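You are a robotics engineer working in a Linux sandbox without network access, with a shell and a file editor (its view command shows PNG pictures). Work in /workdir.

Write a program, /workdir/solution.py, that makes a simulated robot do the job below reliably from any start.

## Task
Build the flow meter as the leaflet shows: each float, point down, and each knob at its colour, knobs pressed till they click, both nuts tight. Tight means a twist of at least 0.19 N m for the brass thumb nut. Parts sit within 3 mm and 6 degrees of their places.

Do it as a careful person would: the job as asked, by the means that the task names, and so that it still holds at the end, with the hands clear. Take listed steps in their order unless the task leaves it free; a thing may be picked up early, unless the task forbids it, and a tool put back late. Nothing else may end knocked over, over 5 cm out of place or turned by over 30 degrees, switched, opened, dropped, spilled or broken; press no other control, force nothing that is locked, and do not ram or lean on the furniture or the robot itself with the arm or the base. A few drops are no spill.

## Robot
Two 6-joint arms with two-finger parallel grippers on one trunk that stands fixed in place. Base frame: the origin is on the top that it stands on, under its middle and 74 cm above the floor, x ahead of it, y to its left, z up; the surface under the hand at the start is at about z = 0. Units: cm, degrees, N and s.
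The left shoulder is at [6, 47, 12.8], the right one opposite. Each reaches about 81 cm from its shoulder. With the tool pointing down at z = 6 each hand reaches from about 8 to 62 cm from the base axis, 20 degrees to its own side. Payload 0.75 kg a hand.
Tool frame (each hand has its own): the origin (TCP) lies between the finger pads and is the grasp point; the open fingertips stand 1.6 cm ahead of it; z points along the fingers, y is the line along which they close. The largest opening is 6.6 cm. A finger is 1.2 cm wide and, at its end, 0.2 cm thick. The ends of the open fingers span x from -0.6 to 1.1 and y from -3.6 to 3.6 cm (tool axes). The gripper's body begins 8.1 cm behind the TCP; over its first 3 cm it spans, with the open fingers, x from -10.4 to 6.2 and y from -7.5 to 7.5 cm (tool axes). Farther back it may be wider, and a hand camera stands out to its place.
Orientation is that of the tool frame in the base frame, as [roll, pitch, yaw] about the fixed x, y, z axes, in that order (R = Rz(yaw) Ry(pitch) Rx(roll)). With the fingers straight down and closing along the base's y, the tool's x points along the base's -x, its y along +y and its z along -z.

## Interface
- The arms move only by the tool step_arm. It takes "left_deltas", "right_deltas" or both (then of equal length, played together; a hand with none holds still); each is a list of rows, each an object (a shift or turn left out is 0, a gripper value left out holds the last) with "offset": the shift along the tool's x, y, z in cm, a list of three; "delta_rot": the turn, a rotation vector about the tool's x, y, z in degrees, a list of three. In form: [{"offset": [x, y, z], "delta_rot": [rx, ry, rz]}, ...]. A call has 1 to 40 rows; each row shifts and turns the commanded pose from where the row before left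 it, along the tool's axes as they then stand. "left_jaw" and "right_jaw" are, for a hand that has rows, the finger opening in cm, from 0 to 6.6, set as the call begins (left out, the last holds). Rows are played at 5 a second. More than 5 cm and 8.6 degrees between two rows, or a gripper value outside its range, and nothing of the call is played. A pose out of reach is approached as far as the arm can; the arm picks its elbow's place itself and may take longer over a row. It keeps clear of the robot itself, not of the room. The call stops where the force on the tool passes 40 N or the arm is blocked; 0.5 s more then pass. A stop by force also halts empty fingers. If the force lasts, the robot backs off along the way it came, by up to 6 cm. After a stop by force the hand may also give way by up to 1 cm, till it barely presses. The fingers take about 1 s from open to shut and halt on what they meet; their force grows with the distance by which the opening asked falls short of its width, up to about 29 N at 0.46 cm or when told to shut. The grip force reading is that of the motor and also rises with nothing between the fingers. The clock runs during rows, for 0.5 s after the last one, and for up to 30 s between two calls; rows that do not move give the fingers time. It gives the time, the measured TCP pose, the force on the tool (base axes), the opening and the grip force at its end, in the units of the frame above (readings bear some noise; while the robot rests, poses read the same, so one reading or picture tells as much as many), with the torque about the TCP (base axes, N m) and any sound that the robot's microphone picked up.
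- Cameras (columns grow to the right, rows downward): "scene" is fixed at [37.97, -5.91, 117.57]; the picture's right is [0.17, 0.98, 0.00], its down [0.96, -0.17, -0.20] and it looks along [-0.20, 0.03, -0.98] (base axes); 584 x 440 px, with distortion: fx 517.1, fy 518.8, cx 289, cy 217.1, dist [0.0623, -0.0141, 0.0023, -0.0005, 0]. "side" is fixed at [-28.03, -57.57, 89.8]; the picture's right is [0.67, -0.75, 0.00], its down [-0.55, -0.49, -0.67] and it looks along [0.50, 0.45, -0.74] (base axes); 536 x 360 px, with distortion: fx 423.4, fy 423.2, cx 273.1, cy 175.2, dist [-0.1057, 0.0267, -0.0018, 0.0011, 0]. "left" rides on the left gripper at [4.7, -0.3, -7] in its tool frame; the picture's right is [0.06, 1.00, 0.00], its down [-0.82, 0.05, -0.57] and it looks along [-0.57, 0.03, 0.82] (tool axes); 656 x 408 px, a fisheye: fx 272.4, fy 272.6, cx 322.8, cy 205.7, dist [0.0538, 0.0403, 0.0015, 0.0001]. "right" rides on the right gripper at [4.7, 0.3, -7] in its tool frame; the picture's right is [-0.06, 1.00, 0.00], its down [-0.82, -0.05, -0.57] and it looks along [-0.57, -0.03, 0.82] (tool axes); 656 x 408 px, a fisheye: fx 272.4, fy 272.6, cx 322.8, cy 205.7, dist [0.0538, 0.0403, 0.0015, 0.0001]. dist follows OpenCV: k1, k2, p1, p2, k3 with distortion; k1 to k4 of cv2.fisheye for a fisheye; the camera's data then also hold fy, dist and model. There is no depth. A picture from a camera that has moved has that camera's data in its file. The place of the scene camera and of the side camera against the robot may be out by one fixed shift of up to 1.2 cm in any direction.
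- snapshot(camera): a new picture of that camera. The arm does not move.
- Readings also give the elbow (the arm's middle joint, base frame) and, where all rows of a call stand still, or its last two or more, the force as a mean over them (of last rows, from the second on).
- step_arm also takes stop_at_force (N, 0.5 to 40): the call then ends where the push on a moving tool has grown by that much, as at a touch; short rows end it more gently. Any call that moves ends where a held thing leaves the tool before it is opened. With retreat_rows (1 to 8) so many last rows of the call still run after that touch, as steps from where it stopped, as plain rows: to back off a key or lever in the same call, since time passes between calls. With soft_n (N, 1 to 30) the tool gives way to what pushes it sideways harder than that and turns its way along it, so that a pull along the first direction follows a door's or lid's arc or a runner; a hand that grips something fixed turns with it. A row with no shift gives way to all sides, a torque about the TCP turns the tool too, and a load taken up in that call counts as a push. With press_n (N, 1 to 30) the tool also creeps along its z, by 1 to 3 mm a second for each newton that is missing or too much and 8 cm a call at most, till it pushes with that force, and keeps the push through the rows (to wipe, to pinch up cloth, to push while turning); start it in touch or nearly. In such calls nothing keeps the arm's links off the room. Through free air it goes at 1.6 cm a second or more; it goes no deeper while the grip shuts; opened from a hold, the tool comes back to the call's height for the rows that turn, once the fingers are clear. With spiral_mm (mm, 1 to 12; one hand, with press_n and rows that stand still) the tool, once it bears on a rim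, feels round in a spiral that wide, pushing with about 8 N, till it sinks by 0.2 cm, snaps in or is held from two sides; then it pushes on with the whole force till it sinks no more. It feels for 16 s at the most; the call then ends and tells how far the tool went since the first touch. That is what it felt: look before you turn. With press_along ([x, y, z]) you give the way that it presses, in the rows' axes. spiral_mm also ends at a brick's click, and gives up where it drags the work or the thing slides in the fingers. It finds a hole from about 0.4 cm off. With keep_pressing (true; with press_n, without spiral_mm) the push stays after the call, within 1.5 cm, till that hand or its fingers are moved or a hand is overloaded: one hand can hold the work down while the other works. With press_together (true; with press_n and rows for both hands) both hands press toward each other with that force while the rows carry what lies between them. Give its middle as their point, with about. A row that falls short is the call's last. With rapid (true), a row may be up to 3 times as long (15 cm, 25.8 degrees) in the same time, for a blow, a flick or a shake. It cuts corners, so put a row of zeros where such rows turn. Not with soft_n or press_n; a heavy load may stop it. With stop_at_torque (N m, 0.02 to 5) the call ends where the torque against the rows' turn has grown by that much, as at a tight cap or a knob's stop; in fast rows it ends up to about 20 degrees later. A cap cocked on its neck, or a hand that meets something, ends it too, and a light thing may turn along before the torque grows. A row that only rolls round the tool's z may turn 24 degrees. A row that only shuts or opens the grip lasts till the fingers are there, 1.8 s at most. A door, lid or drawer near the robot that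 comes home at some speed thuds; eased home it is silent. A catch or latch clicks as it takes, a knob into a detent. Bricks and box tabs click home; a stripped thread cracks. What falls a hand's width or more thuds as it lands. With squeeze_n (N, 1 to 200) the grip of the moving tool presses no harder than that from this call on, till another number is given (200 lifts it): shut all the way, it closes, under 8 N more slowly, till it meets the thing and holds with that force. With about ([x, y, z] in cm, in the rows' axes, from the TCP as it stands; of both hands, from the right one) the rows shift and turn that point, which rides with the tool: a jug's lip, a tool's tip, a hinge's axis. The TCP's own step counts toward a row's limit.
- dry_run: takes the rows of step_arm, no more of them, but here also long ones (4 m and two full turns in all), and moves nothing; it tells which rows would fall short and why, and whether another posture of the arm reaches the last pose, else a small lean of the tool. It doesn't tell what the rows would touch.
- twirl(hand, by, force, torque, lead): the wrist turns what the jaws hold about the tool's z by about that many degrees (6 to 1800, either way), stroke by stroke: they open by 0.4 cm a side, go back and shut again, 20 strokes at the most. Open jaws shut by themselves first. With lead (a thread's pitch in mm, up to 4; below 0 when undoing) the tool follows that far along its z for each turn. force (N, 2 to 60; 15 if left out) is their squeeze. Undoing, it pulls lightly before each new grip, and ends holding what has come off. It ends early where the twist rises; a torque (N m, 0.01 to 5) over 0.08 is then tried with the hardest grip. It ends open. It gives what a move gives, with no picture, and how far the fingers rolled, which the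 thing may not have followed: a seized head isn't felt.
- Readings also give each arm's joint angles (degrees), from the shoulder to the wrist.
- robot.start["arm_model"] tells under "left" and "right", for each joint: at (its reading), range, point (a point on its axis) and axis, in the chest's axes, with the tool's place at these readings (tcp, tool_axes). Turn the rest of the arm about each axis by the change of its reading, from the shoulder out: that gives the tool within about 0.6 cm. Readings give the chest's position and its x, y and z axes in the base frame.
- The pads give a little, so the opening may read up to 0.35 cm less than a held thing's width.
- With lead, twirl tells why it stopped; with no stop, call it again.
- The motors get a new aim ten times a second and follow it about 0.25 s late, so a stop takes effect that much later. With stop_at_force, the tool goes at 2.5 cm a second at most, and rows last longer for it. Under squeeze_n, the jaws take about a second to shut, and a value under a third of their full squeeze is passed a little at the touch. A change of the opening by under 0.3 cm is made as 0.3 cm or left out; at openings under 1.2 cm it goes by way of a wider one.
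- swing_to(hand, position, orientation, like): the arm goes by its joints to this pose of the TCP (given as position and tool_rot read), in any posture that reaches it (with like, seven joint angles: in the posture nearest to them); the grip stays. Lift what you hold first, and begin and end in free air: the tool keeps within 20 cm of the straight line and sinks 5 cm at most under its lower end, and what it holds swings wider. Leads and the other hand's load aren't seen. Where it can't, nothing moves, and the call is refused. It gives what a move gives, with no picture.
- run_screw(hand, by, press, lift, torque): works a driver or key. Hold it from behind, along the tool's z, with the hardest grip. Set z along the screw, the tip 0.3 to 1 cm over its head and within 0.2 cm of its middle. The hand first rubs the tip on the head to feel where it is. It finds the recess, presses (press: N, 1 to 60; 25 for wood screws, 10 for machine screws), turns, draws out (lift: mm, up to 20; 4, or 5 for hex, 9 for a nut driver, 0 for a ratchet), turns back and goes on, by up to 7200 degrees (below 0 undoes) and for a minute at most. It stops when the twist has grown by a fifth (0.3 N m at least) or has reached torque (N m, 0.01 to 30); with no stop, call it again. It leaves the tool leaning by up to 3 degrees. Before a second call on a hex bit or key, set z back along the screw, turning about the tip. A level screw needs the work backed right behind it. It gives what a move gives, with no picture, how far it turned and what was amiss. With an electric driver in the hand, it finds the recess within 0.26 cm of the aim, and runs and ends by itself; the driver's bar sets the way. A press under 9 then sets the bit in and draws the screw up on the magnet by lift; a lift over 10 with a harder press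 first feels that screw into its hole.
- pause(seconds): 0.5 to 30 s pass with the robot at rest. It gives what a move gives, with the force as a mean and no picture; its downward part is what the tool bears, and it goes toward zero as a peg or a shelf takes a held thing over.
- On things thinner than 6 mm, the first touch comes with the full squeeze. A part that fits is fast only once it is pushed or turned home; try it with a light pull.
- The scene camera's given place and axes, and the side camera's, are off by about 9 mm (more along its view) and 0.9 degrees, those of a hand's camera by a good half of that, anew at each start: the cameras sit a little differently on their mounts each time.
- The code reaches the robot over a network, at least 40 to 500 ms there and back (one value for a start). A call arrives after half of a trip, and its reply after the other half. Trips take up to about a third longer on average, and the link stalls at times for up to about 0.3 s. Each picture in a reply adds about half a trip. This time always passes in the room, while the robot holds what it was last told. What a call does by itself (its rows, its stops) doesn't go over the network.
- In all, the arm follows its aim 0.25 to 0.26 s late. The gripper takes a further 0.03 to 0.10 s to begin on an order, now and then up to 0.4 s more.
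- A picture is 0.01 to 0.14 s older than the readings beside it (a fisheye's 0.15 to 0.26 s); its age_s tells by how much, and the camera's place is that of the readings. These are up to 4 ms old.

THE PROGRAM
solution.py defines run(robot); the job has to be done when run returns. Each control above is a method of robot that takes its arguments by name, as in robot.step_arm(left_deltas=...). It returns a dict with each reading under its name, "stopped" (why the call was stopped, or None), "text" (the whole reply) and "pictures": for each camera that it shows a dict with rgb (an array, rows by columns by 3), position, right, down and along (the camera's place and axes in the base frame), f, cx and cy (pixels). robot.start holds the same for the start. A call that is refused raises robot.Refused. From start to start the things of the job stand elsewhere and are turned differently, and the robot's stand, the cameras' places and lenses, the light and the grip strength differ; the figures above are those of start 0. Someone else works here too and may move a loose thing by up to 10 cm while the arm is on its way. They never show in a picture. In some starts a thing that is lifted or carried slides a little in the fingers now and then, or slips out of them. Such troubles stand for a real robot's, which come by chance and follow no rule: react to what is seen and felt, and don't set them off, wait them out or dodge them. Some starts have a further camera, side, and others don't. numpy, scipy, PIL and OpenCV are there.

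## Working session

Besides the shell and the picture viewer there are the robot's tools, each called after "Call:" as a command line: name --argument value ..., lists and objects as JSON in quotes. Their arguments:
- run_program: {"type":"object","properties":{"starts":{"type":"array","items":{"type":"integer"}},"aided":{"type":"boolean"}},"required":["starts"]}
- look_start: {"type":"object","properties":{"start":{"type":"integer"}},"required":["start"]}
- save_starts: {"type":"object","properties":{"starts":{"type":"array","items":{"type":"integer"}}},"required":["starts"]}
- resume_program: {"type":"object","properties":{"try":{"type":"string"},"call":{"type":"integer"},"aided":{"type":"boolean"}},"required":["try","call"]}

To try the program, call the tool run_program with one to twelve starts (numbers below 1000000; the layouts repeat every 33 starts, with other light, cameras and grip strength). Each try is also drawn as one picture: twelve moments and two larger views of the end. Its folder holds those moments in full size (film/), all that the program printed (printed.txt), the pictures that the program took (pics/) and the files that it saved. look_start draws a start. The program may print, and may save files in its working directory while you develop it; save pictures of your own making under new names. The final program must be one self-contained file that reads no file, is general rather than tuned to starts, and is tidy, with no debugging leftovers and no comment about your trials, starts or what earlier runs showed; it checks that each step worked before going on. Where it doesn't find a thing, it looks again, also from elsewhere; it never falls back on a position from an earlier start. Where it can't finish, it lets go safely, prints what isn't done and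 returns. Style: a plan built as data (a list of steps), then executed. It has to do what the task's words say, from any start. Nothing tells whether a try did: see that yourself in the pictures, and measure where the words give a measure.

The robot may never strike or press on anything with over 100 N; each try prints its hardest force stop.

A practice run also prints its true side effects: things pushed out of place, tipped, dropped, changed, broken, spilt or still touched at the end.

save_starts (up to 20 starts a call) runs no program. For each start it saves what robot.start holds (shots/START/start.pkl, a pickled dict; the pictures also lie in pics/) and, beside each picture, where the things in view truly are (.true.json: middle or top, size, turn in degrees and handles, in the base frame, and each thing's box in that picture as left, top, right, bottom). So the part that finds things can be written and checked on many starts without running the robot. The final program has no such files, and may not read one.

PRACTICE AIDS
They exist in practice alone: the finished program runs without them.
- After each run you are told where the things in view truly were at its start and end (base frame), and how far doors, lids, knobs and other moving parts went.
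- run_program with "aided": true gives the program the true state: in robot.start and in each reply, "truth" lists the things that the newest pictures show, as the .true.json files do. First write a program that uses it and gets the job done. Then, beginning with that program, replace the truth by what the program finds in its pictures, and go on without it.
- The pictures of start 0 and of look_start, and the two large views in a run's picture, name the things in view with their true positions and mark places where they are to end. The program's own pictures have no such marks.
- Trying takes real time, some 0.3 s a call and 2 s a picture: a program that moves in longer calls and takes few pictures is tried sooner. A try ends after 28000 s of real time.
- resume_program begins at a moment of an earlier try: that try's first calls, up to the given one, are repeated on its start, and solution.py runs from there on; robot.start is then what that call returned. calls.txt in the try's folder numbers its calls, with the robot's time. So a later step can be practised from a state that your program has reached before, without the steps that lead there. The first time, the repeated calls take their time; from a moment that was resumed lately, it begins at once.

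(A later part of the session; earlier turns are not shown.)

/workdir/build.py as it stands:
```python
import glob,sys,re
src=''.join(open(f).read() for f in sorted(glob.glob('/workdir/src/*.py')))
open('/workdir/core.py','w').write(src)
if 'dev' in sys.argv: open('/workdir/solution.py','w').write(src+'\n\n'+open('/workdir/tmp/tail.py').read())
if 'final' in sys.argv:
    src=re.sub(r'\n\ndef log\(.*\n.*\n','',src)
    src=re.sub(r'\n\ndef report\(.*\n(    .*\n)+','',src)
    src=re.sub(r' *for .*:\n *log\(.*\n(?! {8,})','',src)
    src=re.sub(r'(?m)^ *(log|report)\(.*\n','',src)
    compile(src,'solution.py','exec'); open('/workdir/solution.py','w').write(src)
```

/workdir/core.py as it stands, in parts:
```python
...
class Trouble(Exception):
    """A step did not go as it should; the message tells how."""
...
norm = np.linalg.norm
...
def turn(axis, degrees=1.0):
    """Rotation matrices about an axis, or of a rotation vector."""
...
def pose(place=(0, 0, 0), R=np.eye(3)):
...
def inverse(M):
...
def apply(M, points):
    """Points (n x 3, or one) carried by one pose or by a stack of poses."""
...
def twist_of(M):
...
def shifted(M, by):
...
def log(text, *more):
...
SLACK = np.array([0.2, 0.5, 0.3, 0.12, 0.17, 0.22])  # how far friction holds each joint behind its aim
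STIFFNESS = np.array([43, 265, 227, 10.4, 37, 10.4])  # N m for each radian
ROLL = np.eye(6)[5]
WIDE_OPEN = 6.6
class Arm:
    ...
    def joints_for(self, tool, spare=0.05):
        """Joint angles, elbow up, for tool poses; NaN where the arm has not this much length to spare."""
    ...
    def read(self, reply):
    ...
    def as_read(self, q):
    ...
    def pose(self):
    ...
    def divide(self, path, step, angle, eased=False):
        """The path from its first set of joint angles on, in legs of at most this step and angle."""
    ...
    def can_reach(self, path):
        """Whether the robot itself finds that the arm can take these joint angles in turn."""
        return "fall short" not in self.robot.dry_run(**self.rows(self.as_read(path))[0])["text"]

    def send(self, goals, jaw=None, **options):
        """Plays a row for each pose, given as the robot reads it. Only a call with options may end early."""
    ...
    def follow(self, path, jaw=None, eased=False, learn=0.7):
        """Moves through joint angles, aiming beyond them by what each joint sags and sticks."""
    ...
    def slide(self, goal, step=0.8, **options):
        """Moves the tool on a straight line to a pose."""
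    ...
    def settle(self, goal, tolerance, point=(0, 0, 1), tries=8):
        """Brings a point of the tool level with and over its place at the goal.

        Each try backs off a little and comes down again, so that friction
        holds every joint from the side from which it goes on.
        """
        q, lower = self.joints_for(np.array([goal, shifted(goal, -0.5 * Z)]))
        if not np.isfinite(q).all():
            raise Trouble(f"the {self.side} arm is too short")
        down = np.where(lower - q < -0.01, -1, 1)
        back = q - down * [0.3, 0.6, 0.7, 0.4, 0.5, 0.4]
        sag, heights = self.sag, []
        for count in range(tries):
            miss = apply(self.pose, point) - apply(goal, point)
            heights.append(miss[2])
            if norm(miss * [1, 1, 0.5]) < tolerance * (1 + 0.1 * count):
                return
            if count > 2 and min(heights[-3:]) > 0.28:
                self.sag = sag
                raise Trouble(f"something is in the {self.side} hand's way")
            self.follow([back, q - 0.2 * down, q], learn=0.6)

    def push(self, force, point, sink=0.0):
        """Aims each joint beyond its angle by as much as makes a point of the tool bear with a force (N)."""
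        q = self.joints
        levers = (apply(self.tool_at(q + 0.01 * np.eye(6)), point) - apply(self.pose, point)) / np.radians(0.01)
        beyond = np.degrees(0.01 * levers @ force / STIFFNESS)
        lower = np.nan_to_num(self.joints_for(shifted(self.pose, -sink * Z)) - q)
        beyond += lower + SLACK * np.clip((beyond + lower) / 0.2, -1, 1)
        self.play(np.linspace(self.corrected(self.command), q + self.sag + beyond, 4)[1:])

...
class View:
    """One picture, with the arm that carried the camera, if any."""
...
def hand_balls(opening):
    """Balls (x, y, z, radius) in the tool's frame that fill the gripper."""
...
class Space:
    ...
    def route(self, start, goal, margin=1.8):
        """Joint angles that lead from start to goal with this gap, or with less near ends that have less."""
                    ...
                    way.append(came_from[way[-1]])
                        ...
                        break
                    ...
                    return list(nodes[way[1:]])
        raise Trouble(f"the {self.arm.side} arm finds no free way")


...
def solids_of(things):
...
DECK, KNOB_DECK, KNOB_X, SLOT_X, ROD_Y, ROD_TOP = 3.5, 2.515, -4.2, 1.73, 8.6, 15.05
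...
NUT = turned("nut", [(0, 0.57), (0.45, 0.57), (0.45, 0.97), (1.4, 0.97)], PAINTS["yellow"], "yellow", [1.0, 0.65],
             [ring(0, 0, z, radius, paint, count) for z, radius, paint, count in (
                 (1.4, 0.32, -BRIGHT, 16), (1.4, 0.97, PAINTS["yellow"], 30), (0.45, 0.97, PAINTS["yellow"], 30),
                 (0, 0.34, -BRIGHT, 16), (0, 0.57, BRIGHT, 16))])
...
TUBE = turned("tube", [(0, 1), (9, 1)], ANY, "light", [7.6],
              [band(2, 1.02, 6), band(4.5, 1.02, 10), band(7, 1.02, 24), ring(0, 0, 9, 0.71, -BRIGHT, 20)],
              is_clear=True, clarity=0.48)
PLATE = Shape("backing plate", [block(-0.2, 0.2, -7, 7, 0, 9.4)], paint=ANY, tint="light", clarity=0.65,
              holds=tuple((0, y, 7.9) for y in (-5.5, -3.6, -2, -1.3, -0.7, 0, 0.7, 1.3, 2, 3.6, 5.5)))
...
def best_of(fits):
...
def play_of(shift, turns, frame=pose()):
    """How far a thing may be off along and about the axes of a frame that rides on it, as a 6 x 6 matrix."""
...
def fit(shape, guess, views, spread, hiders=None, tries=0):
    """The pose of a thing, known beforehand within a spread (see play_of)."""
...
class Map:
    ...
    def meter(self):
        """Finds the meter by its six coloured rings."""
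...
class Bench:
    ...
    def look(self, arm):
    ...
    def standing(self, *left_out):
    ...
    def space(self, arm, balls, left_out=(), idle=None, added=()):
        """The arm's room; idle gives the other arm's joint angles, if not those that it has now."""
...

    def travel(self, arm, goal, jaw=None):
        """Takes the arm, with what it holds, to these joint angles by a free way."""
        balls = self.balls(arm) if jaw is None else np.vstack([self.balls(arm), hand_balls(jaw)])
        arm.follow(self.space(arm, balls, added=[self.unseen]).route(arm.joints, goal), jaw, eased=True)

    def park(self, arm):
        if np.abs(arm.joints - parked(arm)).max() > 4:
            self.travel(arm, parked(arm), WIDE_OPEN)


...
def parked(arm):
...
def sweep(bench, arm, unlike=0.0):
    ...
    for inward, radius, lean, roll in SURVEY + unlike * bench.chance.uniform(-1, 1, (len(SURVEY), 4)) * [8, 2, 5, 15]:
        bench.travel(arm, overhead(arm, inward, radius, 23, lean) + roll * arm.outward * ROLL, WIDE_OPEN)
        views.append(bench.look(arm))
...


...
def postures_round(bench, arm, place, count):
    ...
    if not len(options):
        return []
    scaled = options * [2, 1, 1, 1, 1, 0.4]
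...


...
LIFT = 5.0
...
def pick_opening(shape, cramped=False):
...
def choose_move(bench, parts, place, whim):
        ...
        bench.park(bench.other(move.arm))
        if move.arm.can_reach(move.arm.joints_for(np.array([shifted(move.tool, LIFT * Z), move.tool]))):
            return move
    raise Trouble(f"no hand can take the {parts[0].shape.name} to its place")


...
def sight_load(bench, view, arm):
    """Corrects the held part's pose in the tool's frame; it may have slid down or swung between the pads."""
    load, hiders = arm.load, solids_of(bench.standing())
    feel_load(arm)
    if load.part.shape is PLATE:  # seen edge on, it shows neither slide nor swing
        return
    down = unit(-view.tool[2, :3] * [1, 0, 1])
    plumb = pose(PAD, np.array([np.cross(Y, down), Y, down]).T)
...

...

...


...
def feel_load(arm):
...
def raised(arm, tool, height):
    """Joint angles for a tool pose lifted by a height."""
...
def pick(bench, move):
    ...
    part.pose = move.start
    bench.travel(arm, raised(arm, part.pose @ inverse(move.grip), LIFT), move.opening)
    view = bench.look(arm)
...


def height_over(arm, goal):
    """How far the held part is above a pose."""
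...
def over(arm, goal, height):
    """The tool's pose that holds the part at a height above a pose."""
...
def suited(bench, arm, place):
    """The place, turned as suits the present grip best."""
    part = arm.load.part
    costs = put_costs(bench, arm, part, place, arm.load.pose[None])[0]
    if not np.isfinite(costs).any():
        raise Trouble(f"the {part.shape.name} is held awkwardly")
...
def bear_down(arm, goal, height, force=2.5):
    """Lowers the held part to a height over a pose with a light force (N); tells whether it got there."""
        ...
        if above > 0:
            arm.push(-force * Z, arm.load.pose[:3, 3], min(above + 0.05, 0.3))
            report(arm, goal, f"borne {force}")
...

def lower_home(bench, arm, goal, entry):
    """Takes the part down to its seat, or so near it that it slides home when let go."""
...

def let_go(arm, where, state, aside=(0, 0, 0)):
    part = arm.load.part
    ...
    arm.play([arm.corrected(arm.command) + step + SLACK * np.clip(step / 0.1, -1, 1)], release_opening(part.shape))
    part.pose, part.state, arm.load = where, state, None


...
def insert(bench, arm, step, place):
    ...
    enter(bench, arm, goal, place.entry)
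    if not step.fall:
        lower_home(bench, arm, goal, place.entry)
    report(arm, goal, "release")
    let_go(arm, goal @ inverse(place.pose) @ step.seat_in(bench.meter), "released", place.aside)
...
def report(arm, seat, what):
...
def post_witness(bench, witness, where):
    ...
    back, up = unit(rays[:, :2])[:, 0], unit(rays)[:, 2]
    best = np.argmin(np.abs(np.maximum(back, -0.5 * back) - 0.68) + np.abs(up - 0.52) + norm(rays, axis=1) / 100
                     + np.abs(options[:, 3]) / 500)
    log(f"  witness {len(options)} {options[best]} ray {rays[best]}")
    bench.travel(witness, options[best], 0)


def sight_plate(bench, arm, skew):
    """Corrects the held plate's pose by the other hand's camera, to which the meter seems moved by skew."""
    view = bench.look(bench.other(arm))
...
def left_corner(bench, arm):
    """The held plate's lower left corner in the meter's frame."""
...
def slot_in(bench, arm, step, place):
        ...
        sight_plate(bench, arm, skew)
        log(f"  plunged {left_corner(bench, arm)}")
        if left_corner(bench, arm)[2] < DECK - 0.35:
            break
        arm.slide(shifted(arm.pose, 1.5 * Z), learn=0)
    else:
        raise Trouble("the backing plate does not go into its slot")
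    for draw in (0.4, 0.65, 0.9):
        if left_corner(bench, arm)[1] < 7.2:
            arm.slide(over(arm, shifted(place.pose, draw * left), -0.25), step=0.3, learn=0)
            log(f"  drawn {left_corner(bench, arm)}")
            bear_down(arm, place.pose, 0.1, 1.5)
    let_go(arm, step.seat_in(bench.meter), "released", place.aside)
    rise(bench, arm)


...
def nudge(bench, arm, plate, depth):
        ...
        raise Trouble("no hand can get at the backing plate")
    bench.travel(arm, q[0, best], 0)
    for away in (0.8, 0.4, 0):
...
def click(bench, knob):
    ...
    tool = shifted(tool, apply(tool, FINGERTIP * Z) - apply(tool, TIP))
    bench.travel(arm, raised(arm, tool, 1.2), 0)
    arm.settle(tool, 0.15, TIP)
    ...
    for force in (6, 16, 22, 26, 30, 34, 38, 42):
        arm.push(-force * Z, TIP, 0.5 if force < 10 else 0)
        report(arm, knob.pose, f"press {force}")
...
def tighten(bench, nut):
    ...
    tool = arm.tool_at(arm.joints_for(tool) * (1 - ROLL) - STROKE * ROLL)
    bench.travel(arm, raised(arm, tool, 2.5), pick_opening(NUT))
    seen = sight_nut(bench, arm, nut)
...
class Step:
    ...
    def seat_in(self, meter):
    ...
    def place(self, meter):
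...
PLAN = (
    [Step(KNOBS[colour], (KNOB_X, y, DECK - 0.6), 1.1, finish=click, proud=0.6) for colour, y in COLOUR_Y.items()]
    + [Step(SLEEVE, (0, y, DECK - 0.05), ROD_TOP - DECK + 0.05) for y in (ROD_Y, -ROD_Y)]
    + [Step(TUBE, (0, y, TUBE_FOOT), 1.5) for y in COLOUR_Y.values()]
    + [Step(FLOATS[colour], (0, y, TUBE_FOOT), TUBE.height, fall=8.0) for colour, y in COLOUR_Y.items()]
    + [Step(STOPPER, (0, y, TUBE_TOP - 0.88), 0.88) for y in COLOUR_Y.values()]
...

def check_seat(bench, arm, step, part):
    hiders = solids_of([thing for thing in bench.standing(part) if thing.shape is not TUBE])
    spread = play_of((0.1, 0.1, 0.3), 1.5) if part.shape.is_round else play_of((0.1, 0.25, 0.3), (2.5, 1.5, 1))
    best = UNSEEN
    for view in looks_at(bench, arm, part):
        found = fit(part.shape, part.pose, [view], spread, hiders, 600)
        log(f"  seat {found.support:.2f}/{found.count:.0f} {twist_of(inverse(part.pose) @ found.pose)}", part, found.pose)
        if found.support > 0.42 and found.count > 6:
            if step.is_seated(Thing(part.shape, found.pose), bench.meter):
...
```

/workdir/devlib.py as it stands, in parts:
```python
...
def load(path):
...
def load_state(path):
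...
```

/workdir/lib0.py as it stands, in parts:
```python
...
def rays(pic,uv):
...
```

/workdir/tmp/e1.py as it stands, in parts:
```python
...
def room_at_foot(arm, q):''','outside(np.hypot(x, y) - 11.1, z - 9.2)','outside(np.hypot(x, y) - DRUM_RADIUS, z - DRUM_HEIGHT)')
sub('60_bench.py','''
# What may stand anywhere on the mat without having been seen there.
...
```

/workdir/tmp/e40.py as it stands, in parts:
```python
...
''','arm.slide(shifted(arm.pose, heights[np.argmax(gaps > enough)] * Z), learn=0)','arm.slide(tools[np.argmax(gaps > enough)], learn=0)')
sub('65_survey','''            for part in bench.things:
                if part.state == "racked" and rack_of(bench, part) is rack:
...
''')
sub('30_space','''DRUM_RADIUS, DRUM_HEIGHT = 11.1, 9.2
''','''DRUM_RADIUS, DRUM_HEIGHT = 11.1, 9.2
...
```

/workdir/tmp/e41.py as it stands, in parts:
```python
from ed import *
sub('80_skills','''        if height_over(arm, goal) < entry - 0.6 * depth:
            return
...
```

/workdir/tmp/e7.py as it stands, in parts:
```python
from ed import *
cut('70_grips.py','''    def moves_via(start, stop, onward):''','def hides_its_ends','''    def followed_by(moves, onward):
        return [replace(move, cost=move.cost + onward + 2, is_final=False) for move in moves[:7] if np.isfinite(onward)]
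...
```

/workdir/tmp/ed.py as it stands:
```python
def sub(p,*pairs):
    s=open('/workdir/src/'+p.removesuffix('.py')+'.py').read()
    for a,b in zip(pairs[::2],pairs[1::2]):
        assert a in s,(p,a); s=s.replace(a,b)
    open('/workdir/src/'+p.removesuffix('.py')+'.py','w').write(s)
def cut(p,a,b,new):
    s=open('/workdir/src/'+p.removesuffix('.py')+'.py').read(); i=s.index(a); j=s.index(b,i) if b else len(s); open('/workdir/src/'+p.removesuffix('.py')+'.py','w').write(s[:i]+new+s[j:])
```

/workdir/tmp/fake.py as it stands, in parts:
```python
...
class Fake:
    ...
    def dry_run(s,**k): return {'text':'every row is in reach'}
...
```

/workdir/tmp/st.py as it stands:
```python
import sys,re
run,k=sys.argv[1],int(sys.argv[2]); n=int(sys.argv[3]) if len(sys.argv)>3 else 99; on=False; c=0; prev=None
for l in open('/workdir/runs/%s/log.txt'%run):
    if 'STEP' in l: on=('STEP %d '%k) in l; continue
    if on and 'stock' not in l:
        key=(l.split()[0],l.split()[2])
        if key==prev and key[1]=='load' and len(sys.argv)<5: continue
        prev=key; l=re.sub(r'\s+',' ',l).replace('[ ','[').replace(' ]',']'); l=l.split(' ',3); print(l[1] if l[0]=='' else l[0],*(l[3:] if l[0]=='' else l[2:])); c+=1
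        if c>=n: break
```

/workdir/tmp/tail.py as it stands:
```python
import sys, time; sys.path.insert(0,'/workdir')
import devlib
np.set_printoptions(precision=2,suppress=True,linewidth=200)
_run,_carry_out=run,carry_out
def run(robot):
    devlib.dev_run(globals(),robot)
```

```bash
cd /workdir; for s in 187 190 196 197 178 194 168 195 184 188 174; do echo $s $(python3 tmp/st.py 035_start$s 14 | grep "seat" | awk '{print $3}') '|' $(python3 tmp/st.py 035_start$s 18 | grep "lean\|nudge" | awk '{print $2,$3}'); done; python3 tmp/st.py 035_start187 14 14 | cut -c1-130; python3 tmp/st.py 035_start178 2 16 | cut -c1-130;  grep -B7 -A3 "not to be seen in" runs/035_start178/log.txt | cut -c1-140 | sed 's/  */ /g'; grep -B6 -A3 "hand's way" runs/035_start168/log.txt | cut -c1-140| sed 's/  */ /g'
```

```text
187 0.79/85 | lean 0.80/42 nudge room lean 0.86/40
190 0.66/51 | lean 0.67/41 nudge room lean 0.74/40
196 0.85/58 | lean 0.88/46
197 0.83/50 | lean 0.86/41
178 0.63/44 | lean 0.72/40 nudge room lean 0.76/34
194 0.79/56 | lean 0.90/50
168 0.61/44 | lean 0.80/52 nudge room lean 0.90/50
195 0.72/44 | lean 0.74/32
184 0.80/45 | lean 0.87/43 nudge room lean 0.85/39
188 0.62/59 | lean 0.87/51 nudge room lean 0.83/43
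174 0.78/56 | lean 0.84/44
645 backing plate right cost 3.3 final True lean 15 6 at [41.44 -25.71 5.38] opening 1.8 
648 rack 0.92/68 [-0.08 -0.06 0.01 0.01 0.01 0.68] 
648 backing plate 0.79/45 [0. 0. 0. 0.01 0.31 0.03] 
652 rack 0.90/63 [-0.01 -0. 0.01 0.01 0.01 0.04] 
652 backing plate 0.83/51 [0.01 0. 0.01 0.05 -0.16 -0.16] 
653 grip off [0. -0.09 -0.01 -0.11 -0.22 -0.02] width 0.29 force 32.3 
657 witness 73 [-86.34 39.29 58.2 48.52 93.65 -103.1] ray [-17.86 -4.56 12.67] 
657 TROUBLE backing plate: the left arm finds no free way 
662 witness 73 [-86.34 39.29 58.2 48.52 93.65 -103.1] ray [-17.86 -4.56 12.67] 
662 TROUBLE backing plate: the left arm finds no free way 
667 witness 73 [-86.34 39.29 58.2 48.52 93.65 -103.1] ray [-17.86 -4.56 12.67] 
667 TROUBLE backing plate: the left arm finds no free way 
672 witness 73 [-86.34 39.29 58.2 48.52 93.65 -103.1] ray [-17.86 -4.56 12.67] 
672 TROUBLE backing plate: the left arm finds no free way 
191 TROUBLE blue knob: no hand can take the blue knob to its place 
211 TROUBLE blue knob: no hand can take the blue knob to its place 
231 TROUBLE blue knob: no hand can take the blue knob to its place 
239 blue knob left cost 14.7 final True lean 23 22 at [10.01 36.47 0.9] opening 2.9 
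242 blue knob 0.00/0 [0. 0.02 0. -0. 0. -0.] | err [4.27 4.68 0.] tilt 0/0 
242 TROUBLE blue knob: the blue knob is not where it was 
313 blue knob left cost 2.2 final True lean 15 15 at [5.6 31.63 0.9] opening 3.4 
316 blue knob 0.85/37 [0.06 0.04 -0.02 0.02 -0.06 -0.] | err [-0.18 -0.23 -0.02] tilt 0/0 
316 way round 0.85/37 0.55/35 -10.4 
320 blue knob 0.77/34 [0.06 0.01 -0.02 -0.02 -0.02 0.] | err [-0.21 -0.27 -0.04] tilt 0/0 
321 grip off [0.15 -0.1 0.14 -0.16 -0.23 0.07] width 1.89 force 32.9 
324 load 0.77/32 [0.01 0.02 0.03 -0. -0.57 -0.] w 1.89 | err [-0.15 -0.3 -0.04] tilt 1/1 
327 load 0.43/18 [0. -0.02 0.01 -0.01 -0.2 0.] w 1.87 | err [0.01 -0.1 0.3] tilt 1/2 
330 load 0.72/30 [-0.01 0. 0.02 0.02 0.11 -0.] w 1.87 | err [-0.05 -0.11 -0.09] tilt 0/1 
330 meter 0.82/127 [-0. -0.05 -0.04 -0.09 -0.08 0.11] 
333 load 0.75/31 [0.01 0.01 0.01 0.03 0.24 -0.] w 1.87 | err [-0.04 -0.2 -0.2] tilt 0/1 
 498 873 lowered [ 0.03 -0.01 0.24 -0. -0.23] F [-1.0, 1.7, 1.1] 1.89 
 499 875 borne 2.5 [ 0.03 -0.02 -0.06 -0. -0.03] F [0.3, -0.3, 5.0] 1.89 
 499 875 release [ 0.03 -0.02 -0.06 -0. -0.03] F [0.3, -0.3, 5.0] 1.89 
 503 879 seat 0.41/64 [ 0.02 -0.05 -0.02 -0.39 -0.44 -0. ] | err [ 0. -0.05 -0.03] tilt 1/0
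 506 885 seat 0.37/57 [ 0.03 0.03 0.07 -0.35 0.11 -0. ] | err [0.05 0.02 0.06] tilt 0/0
 509 892 seat 0.41/62 [-0.02 0.03 -0. -0.03 0.21 0. ] | err [ 0.02 -0.01 -0.02] tilt 0/0
 513 906 seat 0.41/63 [-0.02 0. 0.01 -0.09 -0.21 -0. ] | err [-0.02 -0.03 -0. ] tilt 0/0
 513 906 TROUBLE tube: the tube is not to be seen in its place
 581 1030 stock tube loose [26.83 5.18 6.51] tilt 0 | err [-0.04 0.09 0.01] tilt 0/0
 581 1030 stock head bar loose [ 1.79 -16.87 0.8 ] tilt 0 | err [ 0.13 -0.06 -0. ] tilt 0/0
 581 1030 stock red float loose [26.23 32.7 2.47] tilt 1 | err [-0.13 0.01 -0.13] tilt 1/0
 526 913 load 0.86/16 [-0. -0. 0. -0.02 -0.06 0. ] w 1.09 | err [ 0.01 -0.05 -0.05] tilt 0/0
 526 913 load 0.86/16 [-0.01 0. 0.01 -0.02 -0.05 0. ] w 1.09 | err [ 0.01 -0.05 -0.06] tilt 0/0
 526 913 meter 0.85/139 [ 0.03 -0.02 -0.09 0.01 -0.02 -0.04]
 529 916 load 0.84/16 [ 0. 0. 0.01 0.01 -0.28 -0. ] w 1.09 | err [ 0.1 -0.1 -0.04] tilt 0/0
 529 916 load 0.88/16 [-0.05 0. 0.13 -0.01 -0.04 0. ] w 1.09 | err [ 0.13 -0.14 -0.16] tilt 1/0
 529 916 meter 0.83/130 [ 0.06 -0.03 -0.04 0.02 -0. -0.05]
 535 924 TROUBLE yellow float: something is in the left hand's way
 542 930 load 0.83/17 [ 0. 0.01 0. -0. -0.01 0. ] w 1.09 | err [ 0.07 -0.08 -0.07] tilt 0/0
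 542 930 load 0.86/16 [ 0. 0.01 0. -0.01 -0.04 0. ] w 1.09 | err [ 0.07 -0.08 -0.07] tilt 0/0
 542 930 meter 0.86/143 [ 0.02 -0. -0.04 -0. -0.01 -0.1 ]
```

```bash
cd /workdir; cat > tmp/q20.py <<'E'
import sys; sys.path.insert(0,'/workdir')
from devlib import load
st,calls=load('runs/'+sys.argv[1]); last=None
for i,(n,kw,r) in enumerate(calls):
    if int(sys.argv[2])<=i+1<=int(sys.argv[3]):
        t=(r if isinstance(r,str) else r['text']) if n=='dry_run' else ''
        print(i+1,n,list(kw)[:1],t.replace('\n',' ')[:int(sys.argv[4])])
E
python3 tmp/q20.py 035_start178 172 180 330; python3 tmp/q20.py 035_start178 232 240 200; grep -n "knob" runs/024_start13/log.txt | grep cost; python3 tmp/c.py 035_start168 529 535 | cut -c1-100
```

```text
172 step_arm ['right_deltas'] 
173 step_arm ['right_deltas'] 
174 step_arm ['right_deltas'] 
175 step_arm ['right_deltas'] 
176 dry_run ['left_deltas'] left hand would fall short: row 1, 2 (row 1: the arm would meet the robot's body; short by 4.0 cm and 9.0 degrees; another posture of the arm reaches the last pose)
177 dry_run ['left_deltas'] left hand would fall short: row 1, 2 (row 1: the arm would meet the robot's body; short by 4.0 cm and 9.0 degrees; another posture of the arm reaches the last pose)
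178 dry_run ['left_deltas'] left hand would fall short: row 1, 2 (row 1: the arm would meet the robot's body; short by 4.0 cm and 9.0 degrees; another posture of the arm reaches the last pose)
179 dry_run ['left_deltas'] left hand would fall short: row 1, 2 (row 1: the arm would meet the robot's body; short by 4.0 cm and 9.0 degrees; another posture of the arm reaches the last pose)
180 dry_run ['left_deltas'] left hand would fall short: row 1, 2 (row 1: the arm would meet the robot's body; short by 4.0 cm and 10.0 degrees; another posture of the arm reaches the last pose)
232 pause ['seconds'] 
233 step_arm ['left_deltas'] 
234 pause ['seconds'] 
235 step_arm ['right_deltas'] 
236 dry_run ['left_deltas'] left hand would fall short: row 1, 2 (row 1: the arm would meet the robot's body; short by 3.8 cm and 9.0 degrees; another posture of the arm reaches the last pose)
237 dry_run ['left_deltas'] left hand would fall short: row 1, 2 (row 1: the arm would meet the robot's body; short by 3.8 cm and 9.0 degrees; another posture of the arm reaches the last pose)
238 dry_run ['left_deltas'] left hand would fall short: row 1, 2 (row 1: the arm would meet the robot's body; short by 3.8 cm and 10.0 degrees; another posture of the arm reaches the last pose)
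239 dry_run ['left_deltas'] every row is in reach
240 step_arm ['left_deltas'] 
14: 108   264 red knob left cost 0.7 final True lean 0 0 at [ 3.34 25.49  0.99] opening 3.4
39: 152   327 yellow knob left cost 0.7 final True lean 0 0 at [16.66 27.92  0.98] opening 3.4
61: 221   421 blue knob left cost 5.9 final True lean 15 15 at [10.01 36.47  1.02] opening 2.9
529 snapshot 
530 step_arm 1 {} 917.3 [32.13, 0.11, 13.77] [6.6, -9.7, 2.7] 1.09
531 step_arm 3 {} 918.6 [31.91, -0.05, 13.86] [4.6, -10.5, 2.1] 1.09
532 step_arm 3 {} 919.8 [31.84, 0.07, 13.89] [0.7, -3.2, -0.5] 1.09
533 step_arm 3 {} 921.0 [31.96, -0.2, 14.27] [3.7, -7.1, 0.8] 1.09
534 step_arm 3 {} 922.3 [32.0, -0.1, 14.28] [4.1, -7.0, 2.3] 1.09
535 step_arm 3 {} 923.5 [32.17, 0.07, 14.2] [1.8, -4.3, 1.6] 1.09
```

```bash
cd /workdir/tmp; cat > e42.py <<'E'
from ed import *
sub('20_arm','''    def push(self, force, point, sink=0.0):
        """Aims each joint beyond its angle by as much as makes a point of the tool bear with a force (N)."""
''','''    def push(self, force, point, shift=(0, 0, 0)):
        """Aims each joint at a shift of the tool, and beyond by as much as makes a point of it bear with a force (N)."""
''','''        beyond = np.degrees(0.01 * levers @ force / STIFFNESS)
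        lower = np.nan_to_num(self.joints_for(shifted(self.pose, -sink * Z)) - q)
        beyond += lower + SLACK * np.clip((beyond + lower) / 0.2, -1, 1)
''','''        beyond = np.degrees(0.01 * levers @ force / STIFFNESS) + np.nan_to_num(self.joints_for(shifted(self.pose, shift)) - q)
        beyond += SLACK * np.clip(beyond / 0.2, -1, 1)
''','if count > 2 and min(heights[-3:]) > 0.28:','if count > 2 and min(heights[-3:]) > 0.28 and self.reply[self.side + "_contact_force"][2] > 5:',
'''        """Whether the robot itself finds that the arm can take these joint angles in turn."""
        return "fall short" not in self.robot.dry_run(**self.rows(self.as_read(path))[0])["text"]
''','''        """Whether the robot itself finds that the arm can take these joint angles in turn."""
        rows = self.rows(self.as_read(self.divide([self.joints, *path], 15, 30)))[0]
        return "fall short" not in self.robot.dry_run(**rows)["text"]
''')
sub('60_bench','''    def travel(self, arm, goal, jaw=None):
        """Takes the arm, with what it holds, to these joint angles by a free way."""
        balls = self.balls(arm) if jaw is None else np.vstack([self.balls(arm), hand_balls(jaw)])
        arm.follow(self.space(arm, balls, added=[self.unseen]).route(arm.joints, goal), jaw, eased=True)
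''','''    def way(self, arm, goal, jaw=None):
        """A free way for the arm, with what it holds, to these joint angles; empty if there is none."""
        balls = self.balls(arm) if jaw is None else np.vstack([self.balls(arm), hand_balls(jaw)])
        return self.space(arm, balls, added=[self.unseen]).route(arm.joints, goal)

    def travel(self, arm, *goals, jaw=None):
        """Takes the arm to the first of these sets of joint angles to which it finds a way."""
        for goal in goals:
            way = self.way(arm, goal, jaw)
            if way:
                return arm.follow(way, jaw, eased=True)
        raise Trouble(f"the {arm.side} arm finds no free way")
''','self.travel(arm, parked(arm), WIDE_OPEN)','self.travel(arm, parked(arm), jaw=WIDE_OPEN)')
sub('30_space','''        raise Trouble(f"the {self.arm.side} arm finds no free way")''','        return []')
sub('65_survey','* ROLL, WIDE_OPEN)','* ROLL, jaw=WIDE_OPEN)')
sub('70_grips','''        if move.arm.can_reach(move.arm.joints_for(np.array([shifted(move.tool, LIFT * Z), move.tool]))):
            return move
''','''        above, there = move.arm.joints_for(np.array([shifted(move.tool, LIFT * Z), move.tool]))
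        way = bench.way(move.arm, above, move.opening)
        if way and move.arm.can_reach([*way, there]):
            return move
''')
sub('80_skills','LIFT), move.opening)','LIFT), jaw=move.opening)','min(above + 0.05, 0.3))','-min(above + 0.05, 0.3) * Z)','TIP, 0.5 if force < 10 else 0)','TIP, -0.5 * Z * (force < 10))',
'bench.travel(arm, q[0, best], 0)','bench.travel(arm, q[0, best], jaw=0)','raised(arm, tool, 1.2), 0)','raised(arm, tool, 1.2), jaw=0)','raised(arm, tool, 2.5), pick_opening(NUT))','raised(arm, tool, 2.5), jaw=pick_opening(NUT))',
'''    best = np.argmin(np.abs(np.maximum(back, -0.5 * back) - 0.68) + np.abs(up - 0.52) + norm(rays, axis=1) / 100
                     + np.abs(options[:, 3]) / 500)
    log(f"  witness {len(options)} {options[best]} ray {rays[best]}")
    bench.travel(witness, options[best], 0)
''','''    costs = (np.abs(np.maximum(back, -0.5 * back) - 0.68) + np.abs(up - 0.52) + norm(rays, axis=1) / 100
             + np.abs(options[:, 3]) / 500)
    bench.travel(witness, *options[np.argsort(costs)[:12]], jaw=0)
    log(f"  witness {len(options)} {witness.joints} ray {(inverse(bench.meter.pose) @ witness.pose @ witness.mount)[:3, 3] - (SLOT_X, 0, DECK)}")
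''')
cut('80_skills','def lower_home(','def let_go(','''def bring_home(bench, arm, goal):
    """Takes the part the last of the way down to its seat."""
    if not bear_down(arm, goal, 0.1) and not bear_down(arm, goal, 0.25, 6):
        arm.push(-1 * Z, arm.load.pose[:3, 3])
    if abs(height_over(arm, goal)) > 0.45:
        sight_load(bench, bench.look(arm), arm)
    if height_over(arm, goal) > 0.45:
        raise Trouble(f"the {arm.load.part.shape.name} does not come to rest on its seat")


''')
sub('80_skills','''    part = arm.load.part
    feel_load(arm)
    step = ''','''    feel_load(arm)
    part, arm.load = arm.load.part, None
    part.pose, part.state = where, state
    step = ''','''    part.pose, part.state, arm.load = where, state, None
''','','''    if not step.fall:
        lower_home(bench, arm, goal, place.entry)
''','''    if height_over(arm, goal) > 0.6:
        arm.slide(over(arm, goal, 0.1), learn=0)
        report(arm, goal, "lowered")
    if not step.fall:
        bring_home(bench, arm, goal)
''')
cut('80_skills','''        sight_plate(bench, arm, skew)
        log(f"  plunged''','''    let_go(arm, step.seat_in''','''        log(f"  plunged {left_corner(bench, arm)}")
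        for _ in range(3):
            corner = apply(inverse(arm.pose) @ bench.meter.pose, left_corner(bench, arm))
            arm.push(1.5 * left - 2.5 * Z, corner, 0.15 * left - 0.2 * Z)
            log(f"  drawn {left_corner(bench, arm)}")
        sight_plate(bench, arm, skew)
        _, along, height = left_corner(bench, arm)
        log(f"  seen {left_corner(bench, arm)}")
        if height < DECK - 0.45 and 6.7 < along < 7.3:
            break
        arm.slide(shifted(arm.pose, 1.8 * Z), learn=0)
    else:
        raise Trouble("the backing plate does not go into its slot")
''')
sub('90_plan','ROD_TOP - DECK + 0.05)','ROD_TOP - DECK + 0.05, fall=0.3)')
sub('95_run','''def check_seat(bench, arm, step, part):
    hiders = solids_of([thing for thing in bench.standing(part) if thing.shape is not TUBE])
''','''def mishaps_of(part):
    """The poses in which the plate stays if it misses its slot's end: on both corners, or with one of them in the slot."""
    return [part.pose @ pose((0, side * along, rise), turn(X, side * slant)) for side in (1, -1) for along in (0.5, 1.3, 2.1, 2.9)
            for rise, slant in ((1.1, 0), (0.55, 4.5))] if part.shape is PLATE else []


def check_seat(bench, arm, step, part):
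    hiders = solids_of([thing for thing in bench.standing(part) if thing.shape is not TUBE])
''','''        found = fit(part.shape, part.pose, [view], spread, hiders, 600)
''','''        found = best_of(fit(part.shape, where, [view], spread, hiders, 600) for where in (part.pose, *mishaps_of(part)))
''','if found.support > 0.42 and found.count > 6:','if found.support > (0.3 if part.shape.is_clear else 0.42) and found.count > 6:')
E
python3 e42.py; cd ..; grep -n "travel(" src/*.py | grep -v "def \|jaw=" ; python3 build.py; cat > tmp/q21.py <<'E'
from dv import *
import glob
core.log=lambda t,*a:print(t)
def bench_at(run,step,call):
    for f in glob.glob('runs/%s/state_*.pkl'%run):
        b,k,n=load_state(f)
        if k==step: break
    st,calls=load('runs/'+run)
    for i in range(call):
        nm,kw,r=calls[i]
        if not isinstance(r,str) and 'left_position' in r and nm!='snapshot':
            for a in b.arms: a.read(r)
    a={a.side:a for a in b.arms}[kw['camera']]
    return b,View(r['pictures'][a.side],a)
if __name__=='__main__':
  for run,cs in (('035_start193',(921,924,928,1005,1008)),)+tuple(('035_start%d'%s,None) for s in (190,178,168,188)):
    cs=cs or [int(l.split()[0]) for l in open('runs/%s/log.txt'%run).read().split('STEP 14')[1].split('STEP 15')[0].splitlines() if ' seat ' in l]
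    for c in cs:
        b,v=bench_at(run,14,c); part=[t for t in b.things if t.shape is PLATE][0]; part.pose=PLAN[14].seat_in(b.meter)
        hiders = solids_of([thing for thing in b.standing(part) if thing.shape is not TUBE]); sp=play_of((0.1, 0.25, 0.3), (2.5, 1.5, 1)); t=time.time()
        F=[fit(PLATE,w,[v],sp,hiders,600) for w in (part.pose,*mishaps_of(part))]; f=best_of(F)
        print(run,c,'near %.2f best %.2f'%(F[0].score,f.score),twist_of(inverse(part.pose)@f.pose),'2nd %.2f'%max(x.score for x in F if abs((inverse(f.pose)@x.pose)[1,3])>.3),'%.1fs'%(time.time()-t))
E
python3 tmp/q21.py
```

```text
src/65_survey.py:77:            bench.travel(arm, q)
src/80_skills.py:190:    bench.travel(arm, raised(arm, over(arm, place.pose, 0), place.entry + 2.5))
src/80_skills.py:318:    bench.travel(arm, raised(arm, over(arm, place.pose, 0), place.entry + 2.5))
src/95_run.py:29:        bench.travel(arm, q)
035_start193 921 near 0.21 best 0.54 [ 0.1   2.05  0.82 -0.02  0.56  2.19] 2nd 0.27 0.8s
035_start193 924 near 0.55 best 0.66 [ 0.01  1.94  1.39  0.07 -0.52 -0.02] 2nd 0.65 0.8s
035_start193 928 near 0.39 best 0.69 [ 0.2   2.62  0.78  0.9  -0.05 -1.35] 2nd 0.68 0.9s
035_start193 1005 near 0.20 best 0.48 [ 0.11  2.92  1.01  5.89  1.48 -1.24] 2nd 0.37 0.8s
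035_start193 1008 near 0.36 best 0.52 [ 0.    2.92  0.68  5.24 -0.24 -0.1 ] 2nd 0.51 0.9s
035_start190 626 near 0.55 best 0.68 [ 0.01 -0.16  0.07 -0.36  3.24  0.3 ] 2nd 0.29 0.6s
035_start178 836 near 0.51 best 0.56 [0.08 0.   0.16 0.67 2.15 0.13] 2nd 0.29 0.8s
035_start168 745 near 0.49 best 0.56 [-0.01 -0.06  0.24 -0.07  3.19  0.37] 2nd 0.38 0.6s
035_start188 701 near 0.53 best 0.53 [ 0.02 -0.03 -0.06  2.3   2.25  0.41] 2nd 0.36 0.8s
```

```bash
cd /workdir && ls && wc -l src/*
```

```text
__pycache__
build.py
core.py
devlib.py
lib0.py
lib1.py
pics
runs
shots
solution.py
src
start0
tmp
   114 src/10_geometry.py
   195 src/20_arm.py
    91 src/25_view.py
   164 src/30_space.py
   175 src/35_shapes.py
    66 src/40_models.py
   139 src/45_fit.py
   152 src/50_search.py
    99 src/52_finder.py
    73 src/55_calibration.py
    88 src/60_bench.py
   134 src/65_survey.py
   169 src/70_grips.py
   460 src/80_skills.py
    51 src/90_plan.py
   152 src/95_run.py
  2322 total
```

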